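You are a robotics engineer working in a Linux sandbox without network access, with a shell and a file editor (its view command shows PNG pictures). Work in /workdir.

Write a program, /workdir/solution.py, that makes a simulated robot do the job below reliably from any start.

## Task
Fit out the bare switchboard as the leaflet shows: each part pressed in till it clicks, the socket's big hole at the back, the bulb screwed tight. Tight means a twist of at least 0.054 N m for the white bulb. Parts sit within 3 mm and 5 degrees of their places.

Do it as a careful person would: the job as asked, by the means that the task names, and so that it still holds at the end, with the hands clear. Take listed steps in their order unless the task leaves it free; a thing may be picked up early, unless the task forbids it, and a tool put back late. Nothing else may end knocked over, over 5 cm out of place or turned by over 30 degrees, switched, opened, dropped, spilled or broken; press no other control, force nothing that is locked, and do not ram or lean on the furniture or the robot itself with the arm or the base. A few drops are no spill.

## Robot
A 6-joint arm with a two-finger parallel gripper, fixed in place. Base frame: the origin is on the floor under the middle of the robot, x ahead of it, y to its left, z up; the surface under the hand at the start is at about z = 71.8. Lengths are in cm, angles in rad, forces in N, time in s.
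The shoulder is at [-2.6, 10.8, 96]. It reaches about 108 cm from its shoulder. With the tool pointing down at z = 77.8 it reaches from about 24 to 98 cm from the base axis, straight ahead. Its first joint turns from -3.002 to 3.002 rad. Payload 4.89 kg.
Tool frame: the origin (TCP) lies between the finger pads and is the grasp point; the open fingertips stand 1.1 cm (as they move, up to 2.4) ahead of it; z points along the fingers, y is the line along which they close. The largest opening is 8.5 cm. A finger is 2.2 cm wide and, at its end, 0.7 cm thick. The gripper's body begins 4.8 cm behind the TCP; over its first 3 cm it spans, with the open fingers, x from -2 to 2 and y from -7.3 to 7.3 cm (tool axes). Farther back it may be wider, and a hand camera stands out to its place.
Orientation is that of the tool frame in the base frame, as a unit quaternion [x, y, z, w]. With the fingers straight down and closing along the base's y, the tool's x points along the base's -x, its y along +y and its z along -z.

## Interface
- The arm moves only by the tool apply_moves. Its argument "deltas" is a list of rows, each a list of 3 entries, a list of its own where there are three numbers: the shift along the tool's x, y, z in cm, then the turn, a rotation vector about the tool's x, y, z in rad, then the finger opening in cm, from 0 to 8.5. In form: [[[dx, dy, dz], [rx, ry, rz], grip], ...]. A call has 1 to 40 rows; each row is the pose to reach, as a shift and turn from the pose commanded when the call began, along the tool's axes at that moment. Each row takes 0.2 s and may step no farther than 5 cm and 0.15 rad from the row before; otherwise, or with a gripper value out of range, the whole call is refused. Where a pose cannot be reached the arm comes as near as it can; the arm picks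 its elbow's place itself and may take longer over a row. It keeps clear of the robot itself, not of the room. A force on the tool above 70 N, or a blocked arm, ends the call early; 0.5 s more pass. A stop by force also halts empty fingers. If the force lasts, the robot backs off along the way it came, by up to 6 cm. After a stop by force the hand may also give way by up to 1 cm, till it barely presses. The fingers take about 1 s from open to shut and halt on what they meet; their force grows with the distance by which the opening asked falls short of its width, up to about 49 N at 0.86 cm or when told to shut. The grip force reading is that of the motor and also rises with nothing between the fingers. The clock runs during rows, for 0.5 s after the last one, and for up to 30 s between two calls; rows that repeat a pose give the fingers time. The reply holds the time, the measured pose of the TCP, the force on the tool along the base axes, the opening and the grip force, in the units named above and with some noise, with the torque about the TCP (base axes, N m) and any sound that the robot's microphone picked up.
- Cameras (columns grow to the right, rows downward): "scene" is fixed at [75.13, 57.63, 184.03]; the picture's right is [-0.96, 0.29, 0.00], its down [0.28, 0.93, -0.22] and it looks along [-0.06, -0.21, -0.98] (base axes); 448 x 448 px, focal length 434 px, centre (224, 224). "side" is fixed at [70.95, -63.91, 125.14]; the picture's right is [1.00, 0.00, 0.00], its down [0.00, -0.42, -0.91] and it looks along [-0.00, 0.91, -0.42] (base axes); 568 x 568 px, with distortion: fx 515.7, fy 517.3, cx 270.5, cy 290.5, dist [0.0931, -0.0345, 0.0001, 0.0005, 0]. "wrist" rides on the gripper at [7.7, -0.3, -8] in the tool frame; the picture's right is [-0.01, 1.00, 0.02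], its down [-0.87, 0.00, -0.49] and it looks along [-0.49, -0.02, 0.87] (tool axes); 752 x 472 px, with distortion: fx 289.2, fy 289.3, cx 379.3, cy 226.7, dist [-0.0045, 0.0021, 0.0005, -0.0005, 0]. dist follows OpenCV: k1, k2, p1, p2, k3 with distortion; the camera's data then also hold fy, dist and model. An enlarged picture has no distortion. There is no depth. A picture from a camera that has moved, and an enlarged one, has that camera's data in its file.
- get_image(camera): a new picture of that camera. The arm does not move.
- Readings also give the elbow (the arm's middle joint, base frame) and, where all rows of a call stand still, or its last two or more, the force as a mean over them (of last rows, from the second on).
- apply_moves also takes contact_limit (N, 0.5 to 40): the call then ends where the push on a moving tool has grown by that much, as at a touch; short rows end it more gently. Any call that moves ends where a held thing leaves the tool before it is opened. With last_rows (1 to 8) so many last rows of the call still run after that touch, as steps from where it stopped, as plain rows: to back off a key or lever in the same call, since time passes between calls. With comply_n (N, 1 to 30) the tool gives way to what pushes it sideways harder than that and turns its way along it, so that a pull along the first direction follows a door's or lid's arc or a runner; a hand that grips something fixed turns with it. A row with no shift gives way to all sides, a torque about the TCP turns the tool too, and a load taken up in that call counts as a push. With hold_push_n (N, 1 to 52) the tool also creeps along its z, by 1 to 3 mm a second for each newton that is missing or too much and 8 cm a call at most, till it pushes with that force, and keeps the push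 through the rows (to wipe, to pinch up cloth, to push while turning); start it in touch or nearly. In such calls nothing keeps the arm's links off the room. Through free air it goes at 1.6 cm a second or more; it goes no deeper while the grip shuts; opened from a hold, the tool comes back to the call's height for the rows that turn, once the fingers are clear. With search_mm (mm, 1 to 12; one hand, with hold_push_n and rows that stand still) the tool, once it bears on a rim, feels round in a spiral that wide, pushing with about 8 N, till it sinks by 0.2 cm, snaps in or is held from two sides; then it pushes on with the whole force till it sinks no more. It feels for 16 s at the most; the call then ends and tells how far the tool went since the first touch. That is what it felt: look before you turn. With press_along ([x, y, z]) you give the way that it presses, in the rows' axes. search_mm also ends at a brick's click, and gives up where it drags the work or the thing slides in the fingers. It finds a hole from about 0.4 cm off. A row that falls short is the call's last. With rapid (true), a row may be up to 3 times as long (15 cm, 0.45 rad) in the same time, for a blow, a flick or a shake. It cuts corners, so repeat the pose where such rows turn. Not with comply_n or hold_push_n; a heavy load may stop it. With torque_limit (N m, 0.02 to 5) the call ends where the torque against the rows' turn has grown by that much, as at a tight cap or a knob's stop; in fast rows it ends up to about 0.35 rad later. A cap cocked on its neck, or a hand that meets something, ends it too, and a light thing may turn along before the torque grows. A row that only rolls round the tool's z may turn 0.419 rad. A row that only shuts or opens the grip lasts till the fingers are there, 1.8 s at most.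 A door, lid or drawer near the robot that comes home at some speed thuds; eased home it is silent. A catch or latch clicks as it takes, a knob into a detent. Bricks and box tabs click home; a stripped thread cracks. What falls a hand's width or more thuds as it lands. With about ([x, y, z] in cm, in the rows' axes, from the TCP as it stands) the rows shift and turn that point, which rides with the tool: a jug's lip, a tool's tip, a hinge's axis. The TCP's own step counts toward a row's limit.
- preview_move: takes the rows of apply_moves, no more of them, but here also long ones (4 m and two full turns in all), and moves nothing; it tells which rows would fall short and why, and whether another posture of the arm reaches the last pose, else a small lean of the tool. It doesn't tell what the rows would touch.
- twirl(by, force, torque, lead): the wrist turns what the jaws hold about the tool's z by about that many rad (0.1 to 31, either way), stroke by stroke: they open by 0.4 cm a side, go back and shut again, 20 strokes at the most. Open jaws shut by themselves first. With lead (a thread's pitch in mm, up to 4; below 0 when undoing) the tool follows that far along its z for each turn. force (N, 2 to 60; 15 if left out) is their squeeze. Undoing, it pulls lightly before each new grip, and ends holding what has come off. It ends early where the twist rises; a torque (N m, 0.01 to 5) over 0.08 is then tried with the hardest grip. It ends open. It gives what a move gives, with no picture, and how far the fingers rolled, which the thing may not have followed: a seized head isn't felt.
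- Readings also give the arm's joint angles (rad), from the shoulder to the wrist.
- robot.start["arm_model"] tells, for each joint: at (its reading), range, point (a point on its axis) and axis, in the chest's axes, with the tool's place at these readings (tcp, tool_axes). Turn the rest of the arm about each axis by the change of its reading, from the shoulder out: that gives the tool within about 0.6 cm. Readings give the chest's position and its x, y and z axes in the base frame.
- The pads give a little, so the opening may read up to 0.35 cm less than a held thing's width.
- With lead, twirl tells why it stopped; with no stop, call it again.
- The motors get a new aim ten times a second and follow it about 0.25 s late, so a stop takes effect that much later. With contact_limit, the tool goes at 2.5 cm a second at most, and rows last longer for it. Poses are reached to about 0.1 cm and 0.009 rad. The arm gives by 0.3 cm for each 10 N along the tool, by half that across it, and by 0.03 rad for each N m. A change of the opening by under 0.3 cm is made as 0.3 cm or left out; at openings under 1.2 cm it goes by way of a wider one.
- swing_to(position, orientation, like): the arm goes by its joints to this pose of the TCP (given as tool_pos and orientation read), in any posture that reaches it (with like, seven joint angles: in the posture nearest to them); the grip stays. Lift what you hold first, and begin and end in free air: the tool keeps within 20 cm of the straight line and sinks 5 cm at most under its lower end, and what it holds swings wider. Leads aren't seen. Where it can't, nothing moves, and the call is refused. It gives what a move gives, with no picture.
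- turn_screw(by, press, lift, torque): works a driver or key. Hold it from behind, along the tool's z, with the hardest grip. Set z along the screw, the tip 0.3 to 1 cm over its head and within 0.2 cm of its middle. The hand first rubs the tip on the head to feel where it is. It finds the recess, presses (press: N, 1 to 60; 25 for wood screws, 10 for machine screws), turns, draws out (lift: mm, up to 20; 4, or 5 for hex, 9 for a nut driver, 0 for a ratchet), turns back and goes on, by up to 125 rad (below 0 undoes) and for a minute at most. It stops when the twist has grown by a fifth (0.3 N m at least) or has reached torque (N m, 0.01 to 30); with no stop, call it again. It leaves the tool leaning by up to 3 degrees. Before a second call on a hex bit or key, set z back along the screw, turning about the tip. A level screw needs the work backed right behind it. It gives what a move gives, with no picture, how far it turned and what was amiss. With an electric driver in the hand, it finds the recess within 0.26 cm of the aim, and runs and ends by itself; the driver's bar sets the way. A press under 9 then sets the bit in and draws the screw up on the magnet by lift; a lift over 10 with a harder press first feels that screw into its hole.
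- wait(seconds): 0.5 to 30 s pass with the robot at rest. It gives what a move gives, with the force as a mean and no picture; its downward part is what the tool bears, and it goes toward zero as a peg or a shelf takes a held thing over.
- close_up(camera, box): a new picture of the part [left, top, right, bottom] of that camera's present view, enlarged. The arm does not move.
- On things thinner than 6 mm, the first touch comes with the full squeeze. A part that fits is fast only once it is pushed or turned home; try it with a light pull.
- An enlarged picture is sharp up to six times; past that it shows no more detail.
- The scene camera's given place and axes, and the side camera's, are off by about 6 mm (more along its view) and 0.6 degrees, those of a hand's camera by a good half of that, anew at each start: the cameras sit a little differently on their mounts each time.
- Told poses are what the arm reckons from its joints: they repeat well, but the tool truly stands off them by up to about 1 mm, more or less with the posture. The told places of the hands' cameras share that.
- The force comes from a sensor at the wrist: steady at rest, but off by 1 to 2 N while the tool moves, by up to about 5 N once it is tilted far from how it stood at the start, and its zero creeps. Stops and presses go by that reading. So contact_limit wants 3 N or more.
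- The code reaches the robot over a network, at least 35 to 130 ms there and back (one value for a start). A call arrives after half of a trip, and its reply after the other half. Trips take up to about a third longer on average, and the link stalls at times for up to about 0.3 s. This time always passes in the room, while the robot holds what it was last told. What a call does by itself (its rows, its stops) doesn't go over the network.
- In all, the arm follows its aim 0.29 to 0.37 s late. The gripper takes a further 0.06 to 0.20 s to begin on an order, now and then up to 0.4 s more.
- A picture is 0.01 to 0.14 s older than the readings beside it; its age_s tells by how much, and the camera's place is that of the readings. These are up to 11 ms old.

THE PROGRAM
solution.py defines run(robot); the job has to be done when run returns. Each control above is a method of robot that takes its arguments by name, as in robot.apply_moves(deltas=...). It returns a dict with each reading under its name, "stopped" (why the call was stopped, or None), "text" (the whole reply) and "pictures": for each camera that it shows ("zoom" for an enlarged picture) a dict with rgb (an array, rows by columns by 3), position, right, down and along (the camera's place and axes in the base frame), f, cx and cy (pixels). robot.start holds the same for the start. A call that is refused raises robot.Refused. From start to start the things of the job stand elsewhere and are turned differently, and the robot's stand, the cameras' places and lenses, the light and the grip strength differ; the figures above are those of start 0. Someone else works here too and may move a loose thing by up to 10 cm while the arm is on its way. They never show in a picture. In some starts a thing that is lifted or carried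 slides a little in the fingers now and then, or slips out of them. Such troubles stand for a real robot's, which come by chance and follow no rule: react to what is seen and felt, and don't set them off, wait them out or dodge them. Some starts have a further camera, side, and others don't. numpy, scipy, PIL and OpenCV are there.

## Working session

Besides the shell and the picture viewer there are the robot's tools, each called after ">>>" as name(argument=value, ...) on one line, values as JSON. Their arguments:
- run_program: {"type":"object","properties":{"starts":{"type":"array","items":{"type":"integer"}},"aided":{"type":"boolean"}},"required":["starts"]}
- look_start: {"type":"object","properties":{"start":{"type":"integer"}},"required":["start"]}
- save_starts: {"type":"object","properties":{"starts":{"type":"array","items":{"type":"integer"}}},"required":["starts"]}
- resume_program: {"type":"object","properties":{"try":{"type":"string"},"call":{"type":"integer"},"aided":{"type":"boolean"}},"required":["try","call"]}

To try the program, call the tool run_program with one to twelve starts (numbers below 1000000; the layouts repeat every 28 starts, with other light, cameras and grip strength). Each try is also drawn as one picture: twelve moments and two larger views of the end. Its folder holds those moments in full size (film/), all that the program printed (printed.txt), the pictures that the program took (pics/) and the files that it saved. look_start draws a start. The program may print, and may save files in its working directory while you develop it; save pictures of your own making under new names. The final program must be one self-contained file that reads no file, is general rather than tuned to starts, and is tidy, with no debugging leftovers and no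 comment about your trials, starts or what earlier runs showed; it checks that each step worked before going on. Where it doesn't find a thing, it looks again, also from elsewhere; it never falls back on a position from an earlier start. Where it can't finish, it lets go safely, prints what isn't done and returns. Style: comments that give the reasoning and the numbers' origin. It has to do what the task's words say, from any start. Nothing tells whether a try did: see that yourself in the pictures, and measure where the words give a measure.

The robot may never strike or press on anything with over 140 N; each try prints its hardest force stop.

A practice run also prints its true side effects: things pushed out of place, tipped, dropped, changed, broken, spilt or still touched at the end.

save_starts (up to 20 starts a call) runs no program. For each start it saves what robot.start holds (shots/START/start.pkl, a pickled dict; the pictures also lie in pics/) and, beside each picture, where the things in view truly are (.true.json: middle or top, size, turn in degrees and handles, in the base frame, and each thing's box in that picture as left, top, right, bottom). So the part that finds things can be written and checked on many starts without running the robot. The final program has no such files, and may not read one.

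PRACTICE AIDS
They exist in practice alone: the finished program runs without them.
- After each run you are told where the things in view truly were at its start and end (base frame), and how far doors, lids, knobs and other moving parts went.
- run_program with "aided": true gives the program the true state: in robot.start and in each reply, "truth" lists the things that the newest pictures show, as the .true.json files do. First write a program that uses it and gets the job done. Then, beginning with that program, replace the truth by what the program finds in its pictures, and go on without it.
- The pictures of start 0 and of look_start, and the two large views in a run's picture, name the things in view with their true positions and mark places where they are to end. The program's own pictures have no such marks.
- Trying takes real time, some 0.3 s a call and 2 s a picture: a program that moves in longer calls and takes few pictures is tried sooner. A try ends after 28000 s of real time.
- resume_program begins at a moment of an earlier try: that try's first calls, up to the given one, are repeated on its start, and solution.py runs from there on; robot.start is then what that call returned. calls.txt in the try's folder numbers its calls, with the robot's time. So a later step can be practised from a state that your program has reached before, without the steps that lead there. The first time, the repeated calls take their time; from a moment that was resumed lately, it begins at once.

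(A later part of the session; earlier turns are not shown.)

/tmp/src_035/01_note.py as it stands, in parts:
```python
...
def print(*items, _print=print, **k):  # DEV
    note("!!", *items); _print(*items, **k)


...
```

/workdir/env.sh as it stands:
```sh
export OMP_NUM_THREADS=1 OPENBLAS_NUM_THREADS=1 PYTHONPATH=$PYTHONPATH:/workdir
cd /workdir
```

>>> run_program(starts=[507,508,509,510,511,512,513,514,515,516,517,518])

```text
start 507: the program ran to its end; ended at 980 s after 558 calls; force stops 0; side effects: none; picture: runs/047_start507/film.png
truly, at the start (base frame, cm): bare switchboard middle [82.4, 34.2, 74.2], turned -67.0 degrees; bulb holder middle [55.1, 75.1, 75.0], turned -121.0 degrees; three-pin module middle [56.0, 58.3, 74.5], turned 50.0 degrees; china fuse base middle [59.8, 35.2, 73.5], turned -130.0 degrees; pilot lamp middle [67.0, 68.0, 73.2], turned 30.0 degrees; white switch middle [42.3, 62.4, 74.4], turned -176.0 degrees; white switch middle [56.3, 42.7, 74.4], turned 36.0 degrees; fan regulator middle [47.8, 67.5, 74.7], turned -134.0 degrees; red switch middle [59.7, 51.0, 74.4], turned -88.0 degrees; china fuse carrier middle [64.8, 58.3, 74.6], turned 128.0 degrees; regulator knob middle [52.7, 62.8, 73.9], turned 149.0 degrees; blue adaptor middle [73.6, 56.0, 74.0], turned -48.0 degrees; white bulb middle [69.3, 52.4, 76.6], turned -61.0 degrees
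truly, at the end (base frame, cm): bare switchboard middle [82.5, 34.3, 74.2], turned -67.0 degrees; bulb holder middle [82.3, 43.4, 76.8], turned -158.0 degrees; three-pin module middle [88.9, 27.9, 76.3], turned -67.0 degrees; china fuse base middle [84.8, 37.4, 76.1], turned -67.0 degrees; pilot lamp middle [86.6, 33.2, 76.2], turned 111.0 degrees; white switch middle [76.8, 37.5, 76.2], turned 113.0 degrees; white switch middle [75.0, 41.9, 76.2], turned 113.0 degrees; fan regulator middle [79.4, 31.4, 76.4], turned -157.0 degrees; red switch middle [82.1, 25.0, 76.2], turned -67.0 degrees; china fuse carrier middle [84.8, 37.4, 78.0], turned 113.0 degrees; regulator knob middle [79.4, 31.4, 78.1], turned 127.0 degrees; blue adaptor middle [89.0, 27.9, 78.2], turned -67.0 degrees; white bulb middle [82.3, 43.4, 80.9], turned 174.0 degrees
truly, parts that move: matchbox tray slides from 0 (shut) to 36 (open) mm: 0 at the start, 0 to 0 on the way, 0 at the end; minus key slides from 0 (shut) to 2 (open) mm: -0 at the start, -0 to -0 on the way, -0 at the end; plus key slides from 0 (shut) to 2 (open) mm: -0 at the start, -0 to -0 on the way, -0 at the end
Trying again: the fuse base is no longer where it was.
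Each part has clicked in, and the bulb is tight.

start 508: the program ran to its end; ended at 978 s after 563 calls; force stops 0; side effects: none; picture: runs/047_start508/film.png
truly, at the start (base frame, cm): bare switchboard middle [79.2, 37.3, 74.5], turned -62.0 degrees; bulb holder middle [41.9, 58.0, 75.3], turned 62.0 degrees; three-pin module middle [49.4, 71.9, 74.1], turned -38.0 degrees; china fuse base middle [55.5, 41.9, 74.6], turned -167.0 degrees; pilot lamp middle [58.9, 62.1, 73.9], turned 20.0 degrees; white switch middle [34.9, 54.4, 74.8], turned -15.0 degrees; white switch middle [52.5, 49.0, 74.8], turned -142.0 degrees; fan regulator middle [49.4, 55.9, 75.0], turned -83.0 degrees; red switch middle [60.3, 44.6, 74.8], turned 66.0 degrees; china fuse carrier middle [45.5, 40.4, 73.8], turned -115.0 degrees; regulator knob middle [41.6, 68.2, 73.5], turned 141.0 degrees; blue adaptor middle [53.2, 61.0, 75.1], turned -40.0 degrees; white bulb middle [64.2, 51.5, 76.8], turned 126.0 degrees; fittings board middle [51.7, 53.5, 73.5], turned -40.0 degrees
truly, at the end (base frame, cm): bare switchboard middle [76.6, 35.8, 74.5], turned -63.0 degrees; bulb holder middle [75.8, 44.3, 77.0], turned 43.0 degrees; three-pin module middle [83.0, 30.1, 76.5], turned -63.0 degrees; china fuse base middle [78.6, 38.9, 76.3], turned 117.0 degrees; pilot lamp middle [80.5, 35.1, 76.5], turned -92.0 degrees; white switch middle [71.0, 38.5, 76.5], turned -63.0 degrees; white switch middle [69.0, 42.5, 76.5], turned 117.0 degrees; fan regulator middle [73.8, 32.8, 76.7], turned -63.0 degrees; red switch middle [76.8, 27.0, 76.5], turned -63.0 degrees; china fuse carrier middle [78.6, 38.9, 78.1], turned -63.0 degrees; regulator knob middle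 [73.8, 32.8, 78.3], turned 33.0 degrees; blue adaptor middle [83.1, 30.2, 78.3], turned -64.0 degrees; white bulb middle [75.8, 44.3, 80.9], turned -83.0 degrees; fittings board middle [51.7, 53.5, 73.5], turned -40.0 degrees
truly, parts that move: power key slides from 0 (shut) to 2 (open) mm: -0 at the start, -0 to -0 on the way, -0 at the end; matchbox tray slides from 0 (shut) to 34 (open) mm: 0 at the start, 0 to 0 on the way, 0 at the end; minus key slides from 0 (shut) to 2 (open) mm: -0 at the start, -0 to -0 on the way, -0 at the end
Trying again: the regulator has slipped out of the fingers.
Looking for the regulator.
Each part has clicked in, and the bulb is tight.

start 509: the program ran to its end; ended at 803 s after 474 calls; force stops 0; side effects: none; picture: runs/047_start509/film.png
truly, at the start (base frame, cm): bare switchboard middle [74.7, 42.6, 74.3], turned -47.0 degrees; bulb holder middle [35.3, 53.8, 75.2], turned 41.0 degrees; three-pin module middle [40.2, 76.4, 74.6], turned 170.0 degrees; china fuse base middle [48.4, 55.0, 74.4], turned 114.0 degrees; pilot lamp middle [41.2, 53.0, 74.5], turned 154.0 degrees; white switch middle [34.2, 61.9, 74.5], turned -7.0 degrees; white switch middle [44.6, 49.0, 74.5], turned 106.0 degrees; fan regulator middle [43.1, 60.5, 74.8], turned -135.0 degrees; red switch middle [55.1, 50.2, 74.5], turned 89.0 degrees; china fuse carrier middle [53.4, 62.9, 74.7], turned 142.0 degrees; regulator knob middle [51.5, 43.0, 74.0], turned -121.0 degrees; blue adaptor middle [41.2, 68.2, 74.9], turned -38.0 degrees; white bulb middle [54.9, 71.2, 74.1], turned 176.0 degrees
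truly, at the end (base frame, cm): bare switchboard middle [74.7, 42.6, 74.3], turned -47.0 degrees; bulb holder middle [71.2, 51.4, 77.0], turned -24.0 degrees; three-pin module middle [83.3, 38.6, 76.5], turned -47.0 degrees; china fuse base middle [75.8, 46.6, 76.3], turned 133.0 degrees; pilot lamp middle [79.1, 43.1, 76.4], turned 123.0 degrees; white switch middle [68.0, 43.7, 76.4], turned -47.0 degrees; white switch middle [64.5, 47.3, 76.4], turned 133.0 degrees; fan regulator middle [72.7, 38.6, 76.6], turned 133.0 degrees; red switch middle [77.7, 33.4, 76.4], turned -47.0 degrees; china fuse carrier middle [75.8, 46.6, 78.2], turned 133.0 degrees; regulator knob middle [72.7, 38.6, 78.4], turned -138.0 degrees; blue adaptor middle [83.4, 38.8, 78.5], turned -47.0 degrees; white bulb middle [71.2, 51.4, 81.3], turned -76.0 degrees; fittings board middle [45.7, 59.8, 73.1], turned -39.0 degrees
truly, parts that move: power key slides from 0 (shut) to 2 (open) mm: -0 at the start, -0 to -0 on the way, -0 at the end; matchbox tray slides from 0 (shut) to 35 (open) mm: 0 at the start, 0 to 0 on the way, 0 at the end; minus key slides from 0 (shut) to 2 (open) mm: -0 at the start, -0 to -0 on the way, -0 at the end; plus key slides from 0 (shut) to 2 (open) mm: -0 at the start, -0 to -0 on the way, -0 at the end
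Each part has clicked in, and the bulb is tight.

start 510: the program ran to its end; ended at 863 s after 525 calls; force stops 0; side effects: none; picture: runs/047_start510/film.png
truly, at the start (base frame, cm): bare switchboard middle [77.5, 44.0, 74.4], turned -45.0 degrees; bulb holder middle [47.0, 58.0, 75.3], turned -146.0 degrees; three-pin module middle [48.9, 80.9, 74.7], turned 36.0 degrees; china fuse base middle [50.8, 67.7, 74.5], turned -134.0 degrees; pilot lamp middle [36.0, 65.6, 74.2], turned -93.0 degrees; white switch middle [35.8, 69.7, 74.7], turned -122.0 degrees; white switch middle [56.1, 50.1, 74.7], turned -122.0 degrees; fan regulator middle [42.9, 75.8, 74.9], turned -29.0 degrees; red switch middle [56.1, 61.8, 74.7], turned 56.0 degrees; china fuse carrier middle [62.0, 72.8, 74.8], turned 40.0 degrees; regulator knob middle [40.8, 63.7, 74.1], turned -113.0 degrees; blue adaptor middle [54.6, 74.6, 75.0], turned -45.0 degrees; white bulb middle [66.4, 62.7, 77.0], turned 12.0 degrees
truly, at the end (base frame, cm): bare switchboard middle [77.5, 44.0, 74.4], turned -45.0 degrees; bulb holder middle [73.6, 53.2, 77.3], turned -148.0 degrees; three-pin module middle [86.6, 40.1, 76.7], turned -45.0 degrees; china fuse base middle [78.6, 48.2, 76.4], turned 135.0 degrees; pilot lamp middle [82.1, 44.6, 76.6], turned -3.0 degrees; white switch middle [70.5, 45.0, 76.6], turned 135.0 degrees; white switch middle [66.8, 48.7, 76.6], turned -45.0 degrees; fan regulator middle [75.6, 39.8, 76.8], turned 45.0 degrees; red switch middle [80.9, 34.5, 76.6], turned 135.0 degrees; china fuse carrier middle [78.6, 48.2, 78.5], turned -45.0 degrees; regulator knob middle [75.6, 39.8, 78.7], turned -128.0 degrees; blue adaptor middle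 [86.7, 40.2, 78.7], turned -45.0 degrees; white bulb middle [73.6, 53.2, 81.7], turned -168.0 degrees
truly, parts that move: matchbox tray slides from 0 (shut) to 34 (open) mm: 0 at the start, 0 to 0 on the way, 0 at the end; minus key slides from 0 (shut) to 2 (open) mm: -0 at the start, -0 to -0 on the way, -0 at the end
Trying again: the fuse carrier is not home yet.
Each part has clicked in, and the bulb is tight.

start 511: the program ran to its end; ended at 883 s after 518 calls; force stops 0; side effects: none; picture: runs/047_start511/film.png
truly, at the start (base frame, cm): bare switchboard middle [83.1, 45.3, 74.5], turned -59.0 degrees; bulb holder middle [51.3, 80.0, 75.4], turned -57.0 degrees; three-pin module middle [46.7, 72.2, 74.8], turned -57.0 degrees; china fuse base middle [60.4, 61.0, 74.6], turned 118.0 degrees; pilot lamp middle [50.1, 62.4, 74.3], turned 129.0 degrees; white switch middle [38.6, 69.3, 74.7], turned 76.0 degrees; white switch middle [55.3, 50.2, 74.7], turned -84.0 degrees; fan regulator middle [53.1, 68.4, 75.0], turned -47.0 degrees; red switch middle [63.8, 56.7, 74.7], turned 106.0 degrees; china fuse carrier middle [62.4, 50.3, 74.5], turned 139.0 degrees; regulator knob middle [68.6, 69.5, 73.8], turned -170.0 degrees; blue adaptor middle [57.8, 73.3, 75.1], turned -46.0 degrees; white bulb middle [69.0, 61.4, 77.0], turned -90.0 degrees
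truly, at the end (base frame, cm): bare switchboard middle [83.0, 45.2, 74.5], turned -59.0 degrees; bulb holder middle [81.4, 54.7, 77.3], turned -108.0 degrees; three-pin module middle [90.7, 39.5, 76.7], turned -58.0 degrees; china fuse base middle [84.9, 48.9, 76.5], turned 121.0 degrees; pilot lamp middle [87.4, 44.8, 76.6], turned -102.0 degrees; white switch middle [76.5, 47.7, 76.6], turned 121.0 degrees; white switch middle [73.9, 52.0, 76.6], turned -59.0 degrees; fan regulator middle [80.2, 41.7, 76.9], turned -59.0 degrees; red switch middle [84.0, 35.4, 76.6], turned 121.0 degrees; china fuse carrier middle [84.9, 48.9, 78.5], turned -58.0 degrees; regulator knob middle [80.2, 41.7, 78.7], turned 168.0 degrees; blue adaptor middle [90.8, 39.5, 78.7], turned -59.0 degrees; white bulb middle [81.4, 54.7, 81.6], turned 98.0 degrees
truly, parts that move: matchbox tray slides from 0 (shut) to 38 (open) mm: 0 at the start, 0 to 0 on the way, 0 at the end
Each part has clicked in, and the bulb is tight.

start 512: the program ran to its end; ended at 913 s after 536 calls; force stops 0; side effects: none; picture: runs/047_start512/film.png
truly, at the start (base frame, cm): bare switchboard middle [75.1, 49.2, 73.4], turned -39.0 degrees; bulb holder middle [36.3, 74.0, 74.2], turned -126.0 degrees; three-pin module middle [40.6, 80.5, 73.7], turned -149.0 degrees; china fuse base middle [47.5, 61.5, 73.5], turned 55.0 degrees; pilot lamp middle [31.1, 65.5, 72.7], turned -162.0 degrees; white switch middle [36.5, 61.8, 73.6], turned 24.0 degrees; white switch middle [48.8, 51.8, 73.6], turned -14.0 degrees; fan regulator middle [40.2, 67.2, 73.8], turned 70.0 degrees; red switch middle [53.3, 58.7, 73.6], turned 121.0 degrees; china fuse carrier middle [50.1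, 82.6, 72.6], turned -174.0 degrees; regulator knob middle [44.0, 55.8, 73.1], turned -130.0 degrees; blue adaptor middle [46.9, 74.9, 73.9], turned -52.0 degrees; white bulb middle [56.7, 64.1, 75.6], turned 174.0 degrees
truly, at the end (base frame, cm): bare switchboard middle [75.1, 49.2, 73.4], turned -39.0 degrees; bulb holder middle [70.9, 56.8, 75.9], turned -158.0 degrees; three-pin module middle [83.3, 46.7, 75.4], turned -39.0 degrees; china fuse base middle [75.7, 52.9, 75.2], turned 141.0 degrees; pilot lamp middle [79.0, 50.2, 75.3], turned 121.0 degrees; white switch middle [65.4, 52.2, 75.3], turned -39.0 degrees; white switch middle [68.9, 49.4, 75.3], turned -39.0 degrees; fan regulator middle [73.8, 45.4, 75.5], turned 141.0 degrees; red switch middle [79.0, 41.3, 75.3], turned -39.0 degrees; china fuse carrier middle [75.7, 52.9, 77.0], turned -39.0 degrees; regulator knob middle [73.8, 45.4, 77.1], turned -153.0 degrees; blue adaptor middle [83.5, 46.8, 77.2], turned -39.0 degrees; white bulb middle [70.9, 56.7, 79.8], turned 81.0 degrees
truly, parts that move: power key slides from 0 (shut) to 2 (open) mm: -0 at the start, -0 to -0 on the way, -0 at the end; matchbox tray slides from 0 (shut) to 37 (open) mm: 0 at the start, 0 to 0 on the way, 0 at the end; minus key slides from 0 (shut) to 2 (open) mm: -0 at the start, -0 to -0 on the way, -0 at the end
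Each part has clicked in, and the bulb is tight.

start 513: the program ran to its end; ended at 805 s after 451 calls; force stops 0; side effects: none; picture: runs/047_start513/film.png
truly, at the start (base frame, cm): bare switchboard middle [70.1, 42.5, 74.0], turned 44.0 degrees; bulb holder middle [45.2, 62.0, 74.9], turned -62.0 degrees; three-pin module middle [45.4, 79.7, 74.3], turned 180.0 degrees; china fuse base middle [49.3, 57.3, 74.1], turned 104.0 degrees; pilot lamp middle [38.7, 56.3, 73.8], turned 2.0 degrees; white switch middle [32.9, 67.7, 74.2], turned 143.0 degrees; white switch middle [48.6, 47.5, 74.2], turned 105.0 degrees; fan regulator middle [39.1, 72.1, 74.5], turned -29.0 degrees; red switch middle [56.0, 53.6, 74.2], turned 121.0 degrees; china fuse carrier middle [56.3, 63.8, 74.4], turned 130.0 degrees; regulator knob middle [34.0, 62.2, 73.7], turned -5.0 degrees; blue adaptor middle [50.9, 70.4, 74.6], turned -50.0 degrees; white bulb middle [61.5, 57.7, 76.5], turned -141.0 degrees
truly, at the end (base frame, cm): bare switchboard middle [70.1, 42.5, 74.0], turned 44.0 degrees; bulb holder middle [61.0, 38.9, 76.8], turned -78.0 degrees; three-pin module middle [74.1, 51.4, 76.2], turned 44.0 degrees; china fuse base middle [66.0, 43.7, 76.0], turned 44.0 degrees; pilot lamp middle [69.6, 47.1, 76.2], turned 118.0 degrees; white switch middle [69.0, 35.6, 76.2], turned 44.0 degrees; white switch middle [65.3, 32.1, 76.2], turned 44.0 degrees; fan regulator middle [74.2, 40.6, 76.4], turned 44.0 degrees; red switch middle [79.6, 45.7, 76.2], turned 44.0 degrees; china fuse carrier middle [66.0, 43.7, 78.0], turned -137.0 degrees; regulator knob middle [74.2, 40.6, 78.2], turned -81.0 degrees; blue adaptor middle [74.0, 51.5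, 78.2], turned 44.0 degrees; white bulb middle [61.0, 38.9, 81.2], turned -44.0 degrees
truly, parts that move: matchbox tray slides from 0 (shut) to 33 (open) mm: 0 at the start, 0 to 0 on the way, 0 at the end
Each part has clicked in, and the bulb is tight.

start 514: the program ran to its end; ended at 945 s after 543 calls; force stops 0; side effects: none; picture: runs/047_start514/film.png
truly, at the start (base frame, cm): bare switchboard middle [82.2, 34.0, 74.3], turned -55.0 degrees; bulb holder middle [48.7, 66.4, 75.2], turned -150.0 degrees; three-pin module middle [38.4, 59.4, 74.4], turned 100.0 degrees; china fuse base middle [55.9, 46.9, 74.4], turned 79.0 degrees; pilot lamp middle [60.3, 40.8, 74.2], turned 106.0 degrees; white switch middle [41.6, 51.4, 74.6], turned -28.0 degrees; white switch middle [57.1, 38.2, 74.6], turned 121.0 degrees; fan regulator middle [52.5, 52.5, 74.8], turned 106.0 degrees; red switch middle [64.5, 42.3, 74.6], turned 40.0 degrees; china fuse carrier middle [50.2, 44.4, 74.3], turned -169.0 degrees; regulator knob middle [46.1, 50.8, 74.1], turned 43.0 degrees; blue adaptor middle [60.7, 63.4, 74.1], turned -135.0 degrees; white bulb middle [65.9, 61.9, 74.2], turned -68.0 degrees; fittings board middle [53.9, 52.1, 73.2], turned -43.0 degrees
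truly, at the end (base frame, cm): bare switchboard middle [82.2, 34.1, 74.3], turned -55.0 degrees; bulb holder middle [80.2, 42.7, 76.9], turned 162.0 degrees; three-pin module middle [89.6, 29.1, 76.4], turned -55.0 degrees; china fuse base middle [83.8, 37.5, 76.2], turned 125.0 degrees; pilot lamp middle [86.4, 33.8, 76.3], turned -35.0 degrees; white switch middle [73.5, 39.8, 76.3], turned -55.0 degrees; white switch middle [76.2, 36.0, 76.3], turned 125.0 degrees; fan regulator middle [79.8, 30.7, 76.6], turned 35.0 degrees; red switch middle [83.7, 25.1, 76.3], turned -55.0 degrees; china fuse carrier middle [83.8, 37.5, 78.0], turned -55.0 degrees; regulator knob middle [79.8, 30.7, 78.2], turned -12.0 degrees; blue adaptor middle [89.7, 29.2, 78.2], turned -56.0 degrees; white bulb middle [80.2, 42.7, 80.9], turned -174.0 degrees; fittings board middle [53.9, 52.1, 73.2], turned -43.0 degrees
truly, parts that move: matchbox tray slides from 0 (shut) to 35 (open) mm: 0 at the start, 0 to 0 on the way, 0 at the end
Each part has clicked in, and the bulb is tight.

start 515: the program ran to its end; ended at 1004 s after 572 calls; force stops 0; side effects: none; picture: runs/047_start515/film.png
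truly, at the start (base frame, cm): bare switchboard middle [77.8, 38.1, 73.6], turned -48.0 degrees; bulb holder middle [50.9, 72.0, 74.5], turned -158.0 degrees; three-pin module middle [55.6, 80.4, 73.7], turned -118.0 degrees; china fuse base middle [61.5, 52.2, 73.8], turned 123.0 degrees; pilot lamp middle [52.9, 53.6, 73.5], turned 126.0 degrees; white switch middle [44.0, 68.8, 73.9], turned 125.0 degrees; white switch middle [55.9, 47.2, 73.9], turned -16.0 degrees; fan regulator middle [51.3, 63.7, 74.1], turned -156.0 degrees; red switch middle [58.6, 57.8, 73.9], turned 144.0 degrees; china fuse carrier middle [59.2, 41.8, 72.9], turned -7.0 degrees; regulator knob middle [48.3, 56.9, 73.4], turned -177.0 degrees; blue adaptor middle [60.1, 68.4, 74.2], turned -61.0 degrees; white bulb middle [69.5, 68.3, 73.5], turned -95.0 degrees
truly, at the end (base frame, cm): bare switchboard middle [77.8, 38.1, 73.6], turned -48.0 degrees; bulb holder middle [74.8, 46.5, 76.2], turned 158.0 degrees; three-pin module middle [85.8, 34.1, 75.7], turned -48.0 degrees; china fuse base middle [79.0, 41.8, 75.5], turned 132.0 degrees; pilot lamp middle [82.0, 38.4, 75.7], turned 90.0 degrees; white switch middle [68.4, 42.7, 75.7], turned 132.0 degrees; white switch middle [71.5, 39.3, 75.7], turned -48.0 degrees; fan regulator middle [75.9, 34.4, 75.9], turned 132.0 degrees; red switch middle [80.4, 29.3, 75.7], turned 132.0 degrees; china fuse carrier middle [79.0, 41.8, 77.4], turned 131.0 degrees; regulator knob middle [75.9, 34.4, 77.5], turned 123.0 degrees; blue adaptor middle [85.9, 34.2, 77.6], turned -49.0 degrees; white bulb middle [74.8, 46.5, 80.2], turned -171.0 degrees
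truly, parts that move: matchbox tray slides from 0 (shut) to 37 (open) mm: 0 at the start, 0 to 0 on the way, 0 at the end; brass gas spindle turns from 0 (shut) to 160 (open) degrees: 0 at the start, 0 to 0 on the way, 0 at the end
Trying again: the bulb holder has slipped out of the fingers.
Looking for the bulb holder.
Each part has clicked in, and the bulb is tight.

start 516: the program ran to its end; ended at 1056 s after 579 calls; force stops 0; side effects: none; picture: runs/047_start516/film.png
truly, at the start (base frame, cm): bare switchboard middle [70.7, 48.4, 73.4], turned -36.0 degrees; bulb holder middle [45.0, 73.9, 74.3], turned -55.0 degrees; three-pin module middle [44.7, 90.5, 73.5], turned 4.0 degrees; china fuse base middle [55.4, 66.9, 73.5], turned 31.0 degrees; pilot lamp middle [53.3, 54.4, 72.5], turned -91.0 degrees; white switch middle [33.0, 74.3, 73.7], turned -107.0 degrees; white switch middle [50.2, 58.9, 73.7], turned 163.0 degrees; fan regulator middle [34.7, 82.2, 73.9], turned 88.0 degrees; red switch middle [48.5, 68.9, 73.7], turned 149.0 degrees; china fuse carrier middle [39.1, 71.7, 73.4], turned 37.0 degrees; regulator knob middle [43.7, 63.7, 73.2], turned -149.0 degrees; blue adaptor middle [47.7, 81.1, 74.0], turned -40.0 degrees; white bulb middle [59.1, 71.2, 75.8], turned 142.0 degrees
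truly, at the end (base frame, cm): bare switchboard middle [70.8, 48.2, 73.4], turned -36.0 degrees; bulb holder middle [66.1, 55.8, 76.0], turned -76.0 degrees; three-pin module middle [79.4, 46.0, 75.5], turned -36.0 degrees; china fuse base middle [71.2, 52.1, 75.3], turned -36.0 degrees; pilot lamp middle [74.8, 49.4, 75.4], turned 147.0 degrees; white switch middle [60.6, 50.8, 75.4], turned -36.0 degrees; white switch middle [64.4, 48.1, 75.4], turned 144.0 degrees; fan regulator middle [69.7, 44.2, 75.6], turned 144.0 degrees; red switch middle [75.2, 40.2, 75.4], turned 144.0 degrees; china fuse carrier middle [71.2, 52.1, 77.1], turned -36.0 degrees; regulator knob middle [69.7, 44.2, 77.3], turned -155.0 degrees; blue adaptor middle [79.5, 46.1, 77.3], turned -36.0 degrees; white bulb middle [66.1, 55.8, 80.0], turned -137.0 degrees
truly, parts that move: matchbox tray slides from 0 (shut) to 34 (open) mm: 0 at the start, 0 to 0 on the way, 0 at the end
Looking for the white switch.
Trying again: stopped on the way: stopped in row 4: the held thing left the tool; the commanded pose is now the measured one.
Looking for the adaptor.
Trying again: stopped on the way: stopped in row 6: the held thing left the tool; the commanded pose is now the measured one.
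Looking for the adaptor.
Each part has clicked in, and the bulb is tight.

start 517: the program ran to its end; ended at 867 s after 519 calls; force stops 0; side effects: none; picture: runs/047_start517/film.png
truly, at the start (base frame, cm): bare switchboard middle [75.0, 41.3, 74.3], turned -141.0 degrees; bulb holder middle [50.8, 72.1, 75.2], turned -11.0 degrees; three-pin module middle [56.0, 80.7, 74.6], turned 120.0 degrees; china fuse base middle [57.0, 59.5, 74.4], turned 100.0 degrees; pilot lamp middle [44.7, 55.3, 73.7], turned -156.0 degrees; white switch middle [39.4, 67.5, 74.6], turned -164.0 degrees; white switch middle [56.5, 46.3, 74.6], turned -89.0 degrees; fan regulator middle [55.3, 65.4, 74.8], turned -179.0 degrees; red switch middle [60.3, 54.5, 74.6], turned 122.0 degrees; china fuse carrier middle [65.1, 63.6, 74.7], turned 124.0 degrees; regulator knob middle [44.3, 61.0, 74.0], turned -177.0 degrees; blue adaptor middle [60.4, 70.8, 74.9], turned -53.0 degrees; white bulb middle [69.6, 56.8, 76.9], turned 93.0 degrees
truly, at the end (base frame, cm): bare switchboard middle [74.3, 41.0, 74.3], turned -141.0 degrees; bulb holder middle [83.8, 43.9, 77.2], turned -49.0 degrees; three-pin module middle [69.5, 32.3, 76.6], turned -141.0 degrees; china fuse base middle [78.3, 39.5, 76.4], turned 39.0 degrees; pilot lamp middle [74.5, 36.3, 76.5], turned 9.0 degrees; white switch middle [75.9, 47.9, 76.5], turned 39.0 degrees; white switch middle [80.0, 51.1, 76.5], turned -141.0 degrees; fan regulator middle [70.3, 43.3, 76.8], turned -141.0 degrees; red switch middle [64.5, 38.5, 76.5], turned 39.0 degrees; china fuse carrier middle [78.3, 39.5, 78.4], turned 39.0 degrees; regulator knob middle [70.3, 43.3, 78.6], turned 178.0 degrees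; blue adaptor middle [69.6, 32.2, 78.6], turned -141.0 degrees; white bulb middle [83.8, 43.9, 81.6], turned -88.0 degrees
truly, parts that move: power key slides from 0 (shut) to 2 (open) mm: -0 at the start, -0 to -0 on the way, -0 at the end; plus key slides from 0 (shut) to 2 (open) mm: -0 at the start, -0 to -0 on the way, -0 at the end; matchbox tray slides from 0 (shut) to 37 (open) mm: 0 at the start, 0 to 0 on the way, 0 at the end
Each part has clicked in, and the bulb is tight.

start 518: the program ran to its end; ended at 802 s after 503 calls; force stops 0; side effects: none; picture: runs/047_start518/film.png
truly, at the start (base frame, cm): bare switchboard middle [65.0, 46.6, 74.7], turned -39.0 degrees; bulb holder middle [29.6, 73.6, 75.5], turned 29.0 degrees; three-pin module middle [38.4, 83.6, 75.0], turned -175.0 degrees; china fuse base middle [41.8, 63.8, 74.8], turned 115.0 degrees; pilot lamp middle [36.5, 56.8, 74.5], turned -131.0 degrees; white switch middle [22.5, 66.3, 74.5], turned -52.0 degrees; white switch middle [43.0, 47.6, 74.6], turned 119.0 degrees; fan regulator middle [28.3, 79.4, 74.8], turned -48.0 degrees; red switch middle [44.3, 58.8, 74.9], turned 91.0 degrees; china fuse carrier middle [48.2, 69.7, 75.1], turned 137.0 degrees; regulator knob middle [33.2, 63.5, 74.4], turned -24.0 degrees; blue adaptor middle [36.2, 73.3, 75.3], turned 20.0 degrees; white bulb middle [53.6, 64.5, 77.1], turned -23.0 degrees; fittings board middle [40.5, 67.3, 73.5], turned -43.0 degrees
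truly, at the end (base frame, cm): bare switchboard middle [65.0, 46.6, 74.7], turned -39.0 degrees; bulb holder middle [60.5, 54.6, 77.3], turned -30.0 degrees; three-pin module middle [73.8, 44.0, 76.8], turned -39.0 degrees; china fuse base middle [65.6, 50.6, 76.6], turned 141.0 degrees; pilot lamp middle [69.2, 47.7, 76.7], turned -153.0 degrees; white switch middle [54.7, 49.8, 76.7], turned -39.0 degrees; white switch middle [58.5, 46.8, 76.7], turned 141.0 degrees; fan regulator middle [63.7, 42.6, 76.9], turned -129.0 degrees; red switch middle [69.2, 38.2, 76.7], turned 141.0 degrees; china fuse carrier middle [65.6, 50.6, 78.5], turned 141.0 degrees; regulator knob middle [63.7, 42.6, 78.6], turned -93.0 degrees; blue adaptor middle [73.9, 44.1, 78.7], turned -39.0 degrees; white bulb middle [60.5, 54.6, 81.4], turned -132.0 degrees; fittings board middle [40.5, 67.3, 73.5], turned -43.0 degrees
truly, parts that move: power key slides from 0 (shut) to 2 (open) mm: -0 at the start, -0 to -0 on the way, -0 at the end; matchbox tray slides from 0 (shut) to 37 (open) mm: 0 at the start, 0 to 0 on the way, 0 at the end; minus key slides from 0 (shut) to 2 (open) mm: -0 at the start, -0 to -0 on the way, -0 at the end
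Each part has clicked in, and the bulb is tight.
```

```bash
cd /workdir && . ./env.sh && cmp solution.py sol_final5.py && cmp solution.py runs/047_start518/solution.py && echo "same file as run"
python3 - <<'E'
import numpy as np, importlib.util
sp=importlib.util.spec_from_file_location('s','solution.py'); s=importlib.util.module_from_spec(sp); sp.loader.exec_module(s)
# board(x,y,z,turn), then holder socket base lamp sw sw regulator red carrier knob adaptor bulb, as reported at the end
D={507:"82.5 34.3 74.2 -67 82.3 43.4 76.8 88.9 27.9 76.3 84.8 37.4 76.1 86.6 33.2 76.2 76.8 37.5 76.2 75.0 41.9 76.2 79.4 31.4 76.4 82.1 25.0 76.2 84.8 37.4 78.0 79.4 31.4 78.1 89.0 27.9 78.2 82.3 43.4 80.9",
508:"76.6 35.8 74.5 -63 75.8 44.3 77.0 83.0 30.1 76.5 78.6 38.9 76.3 80.5 35.1 76.5 71.0 38.5 76.5 69.0 42.5 76.5 73.8 32.8 76.7 76.8 27.0 76.5 78.6 38.9 78.1 73.8 32.8 78.3 83.1 30.2 78.3 75.8 44.3 80.9",
509:"74.7 42.6 74.3 -47 71.2 51.4 77.0 83.3 38.6 76.5 75.8 46.6 76.3 79.1 43.1 76.4 68.0 43.7 76.4 64.5 47.3 76.4 72.7 38.6 76.6 77.7 33.4 76.4 75.8 46.6 78.2 72.7 38.6 78.4 83.4 38.8 78.5 71.2 51.4 81.3",
510:"77.5 44.0 74.4 -45 73.6 53.2 77.3 86.6 40.1 76.7 78.6 48.2 76.4 82.1 44.6 76.6 70.5 45.0 76.6 66.8 48.7 76.6 75.6 39.8 76.8 80.9 34.5 76.6 78.6 48.2 78.5 75.6 39.8 78.7 86.7 40.2 78.7 73.6 53.2 81.7",
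511:"83.0 45.2 74.5 -59 81.4 54.7 77.3 90.7 39.5 76.7 84.9 48.9 76.5 87.4 44.8 76.6 76.5 47.7 76.6 73.9 52.0 76.6 80.2 41.7 76.9 84.0 35.4 76.6 84.9 48.9 78.5 80.2 41.7 78.7 90.8 39.5 78.7 81.4 54.7 81.6",
512:"75.1 49.2 73.4 -39 70.9 56.8 75.9 83.3 46.7 75.4 75.7 52.9 75.2 79.0 50.2 75.3 65.4 52.2 75.3 68.9 49.4 75.3 73.8 45.4 75.5 79.0 41.3 75.3 75.7 52.9 77.0 73.8 45.4 77.1 83.5 46.8 77.2 70.9 56.7 79.8",
513:"70.1 42.5 74.0 44 61.0 38.9 76.8 74.1 51.4 76.2 66.0 43.7 76.0 69.6 47.1 76.2 69.0 35.6 76.2 65.3 32.1 76.2 74.2 40.6 76.4 79.6 45.7 76.2 66.0 43.7 78.0 74.2 40.6 78.2 74.0 51.5 78.2 61.0 38.9 81.2",
514:"82.2 34.1 74.3 -55 80.2 42.7 76.9 89.6 29.1 76.4 83.8 37.5 76.2 86.4 33.8 76.3 73.5 39.8 76.3 76.2 36.0 76.3 79.8 30.7 76.6 83.7 25.1 76.3 83.8 37.5 78.0 79.8 30.7 78.2 89.7 29.2 78.2 80.2 42.7 80.9",
515:"77.8 38.1 73.6 -48 74.8 46.5 76.2 85.8 34.1 75.7 79.0 41.8 75.5 82.0 38.4 75.7 68.4 42.7 75.7 71.5 39.3 75.7 75.9 34.4 75.9 80.4 29.3 75.7 79.0 41.8 77.4 75.9 34.4 77.5 85.9 34.2 77.6 74.8 46.5 80.2",
516:"70.8 48.2 73.4 -36 66.1 55.8 76.0 79.4 46.0 75.5 71.2 52.1 75.3 74.8 49.4 75.4 60.6 50.8 75.4 64.4 48.1 75.4 69.7 44.2 75.6 75.2 40.2 75.4 71.2 52.1 77.1 69.7 44.2 77.3 79.5 46.1 77.3 66.1 55.8 80.0",
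517:"74.3 41.0 74.3 -141 83.8 43.9 77.2 69.5 32.3 76.6 78.3 39.5 76.4 74.5 36.3 76.5 75.9 47.9 76.5 80.0 51.1 76.5 70.3 43.3 76.8 64.5 38.5 76.5 78.3 39.5 78.4 70.3 43.3 78.6 69.6 32.2 78.6 83.8 43.9 81.6",
518:"65.0 46.6 74.7 -39 60.5 54.6 77.3 73.8 44.0 76.8 65.6 50.6 76.6 69.2 47.7 76.7 54.7 49.8 76.7 58.5 46.8 76.7 63.7 42.6 76.9 69.2 38.2 76.7 65.6 50.6 78.5 63.7 42.6 78.6 73.9 44.1 78.7 60.5 54.6 81.4"}
seat=np.array([complex(*p[:2]) for _,p in s.STEPS]); R={}
for k,t in D.items():
    v=np.array(t.split(),float); p=v[4:].reshape(12,3)-v[:3]; c=(p[:,0]+1j*p[:,1])*np.exp(-1j*np.radians(v[3]))
    if abs(c[4]-seat[4])>abs(c[5]-seat[4]): c[[4,5]]=c[[5,4]]
    a=(c[:8]*seat[:8].conj()).sum()/(abs(seat[:8])**2).sum(); R[k]=(abs(a),abs(c-a*seat),p[:,2])
h=np.median([z/sc for sc,_,z in R.values()],0)
for k,(sc,e,z) in R.items(): print(k,'scale %.3f worst sideways %.1f mm, worst height vs the usual %.1f mm'%(sc,10*e.max(),10*abs(z-h*sc).max()))
E
```

```text
same file as run
507 scale 0.991 worst sideways 1.2 mm, worst height vs the usual 0.4 mm
508 scale 0.938 worst sideways 1.1 mm, worst height vs the usual 0.9 mm
509 scale 1.037 worst sideways 2.0 mm, worst height vs the usual 0.6 mm
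510 scale 1.083 worst sideways 1.8 mm, worst height vs the usual 0.8 mm
511 scale 1.051 worst sideways 1.1 mm, worst height vs the usual 0.4 mm
512 scale 0.942 worst sideways 2.2 mm, worst height vs the usual 0.4 mm
513 scale 1.067 worst sideways 2.0 mm, worst height vs the usual 0.8 mm
514 scale 0.968 worst sideways 1.2 mm, worst height vs the usual 1.2 mm
515 scale 0.976 worst sideways 1.3 mm, worst height vs the usual 1.2 mm
516 scale 0.975 worst sideways 1.3 mm, worst height vs the usual 0.3 mm
517 scale 1.081 worst sideways 1.8 mm, worst height vs the usual 0.6 mm
518 scale 1.001 worst sideways 2.1 mm, worst height vs the usual 0.8 mm
```

View /workdir/runs/047_start516/film.png

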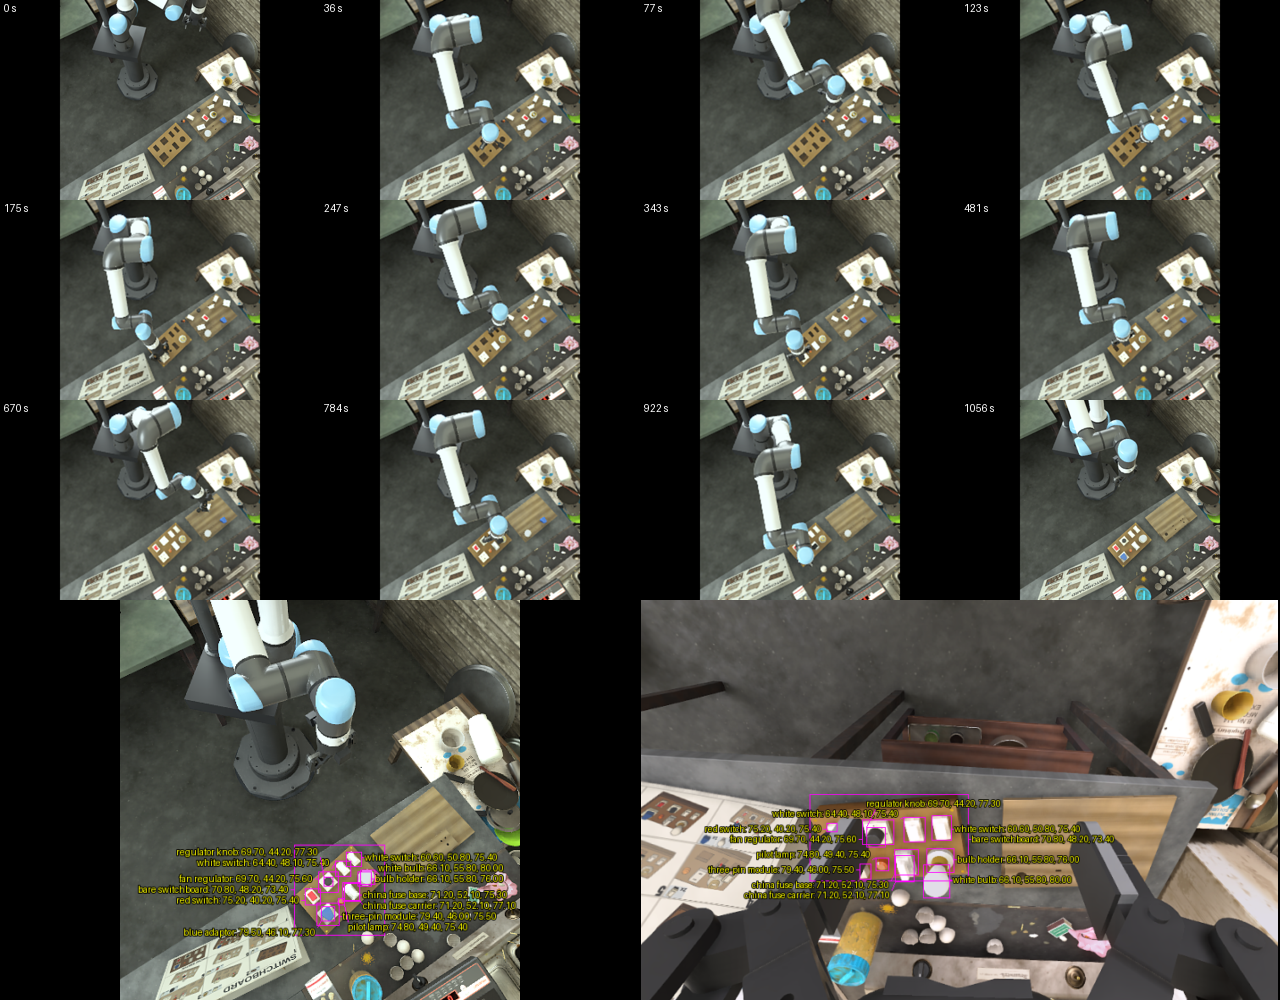

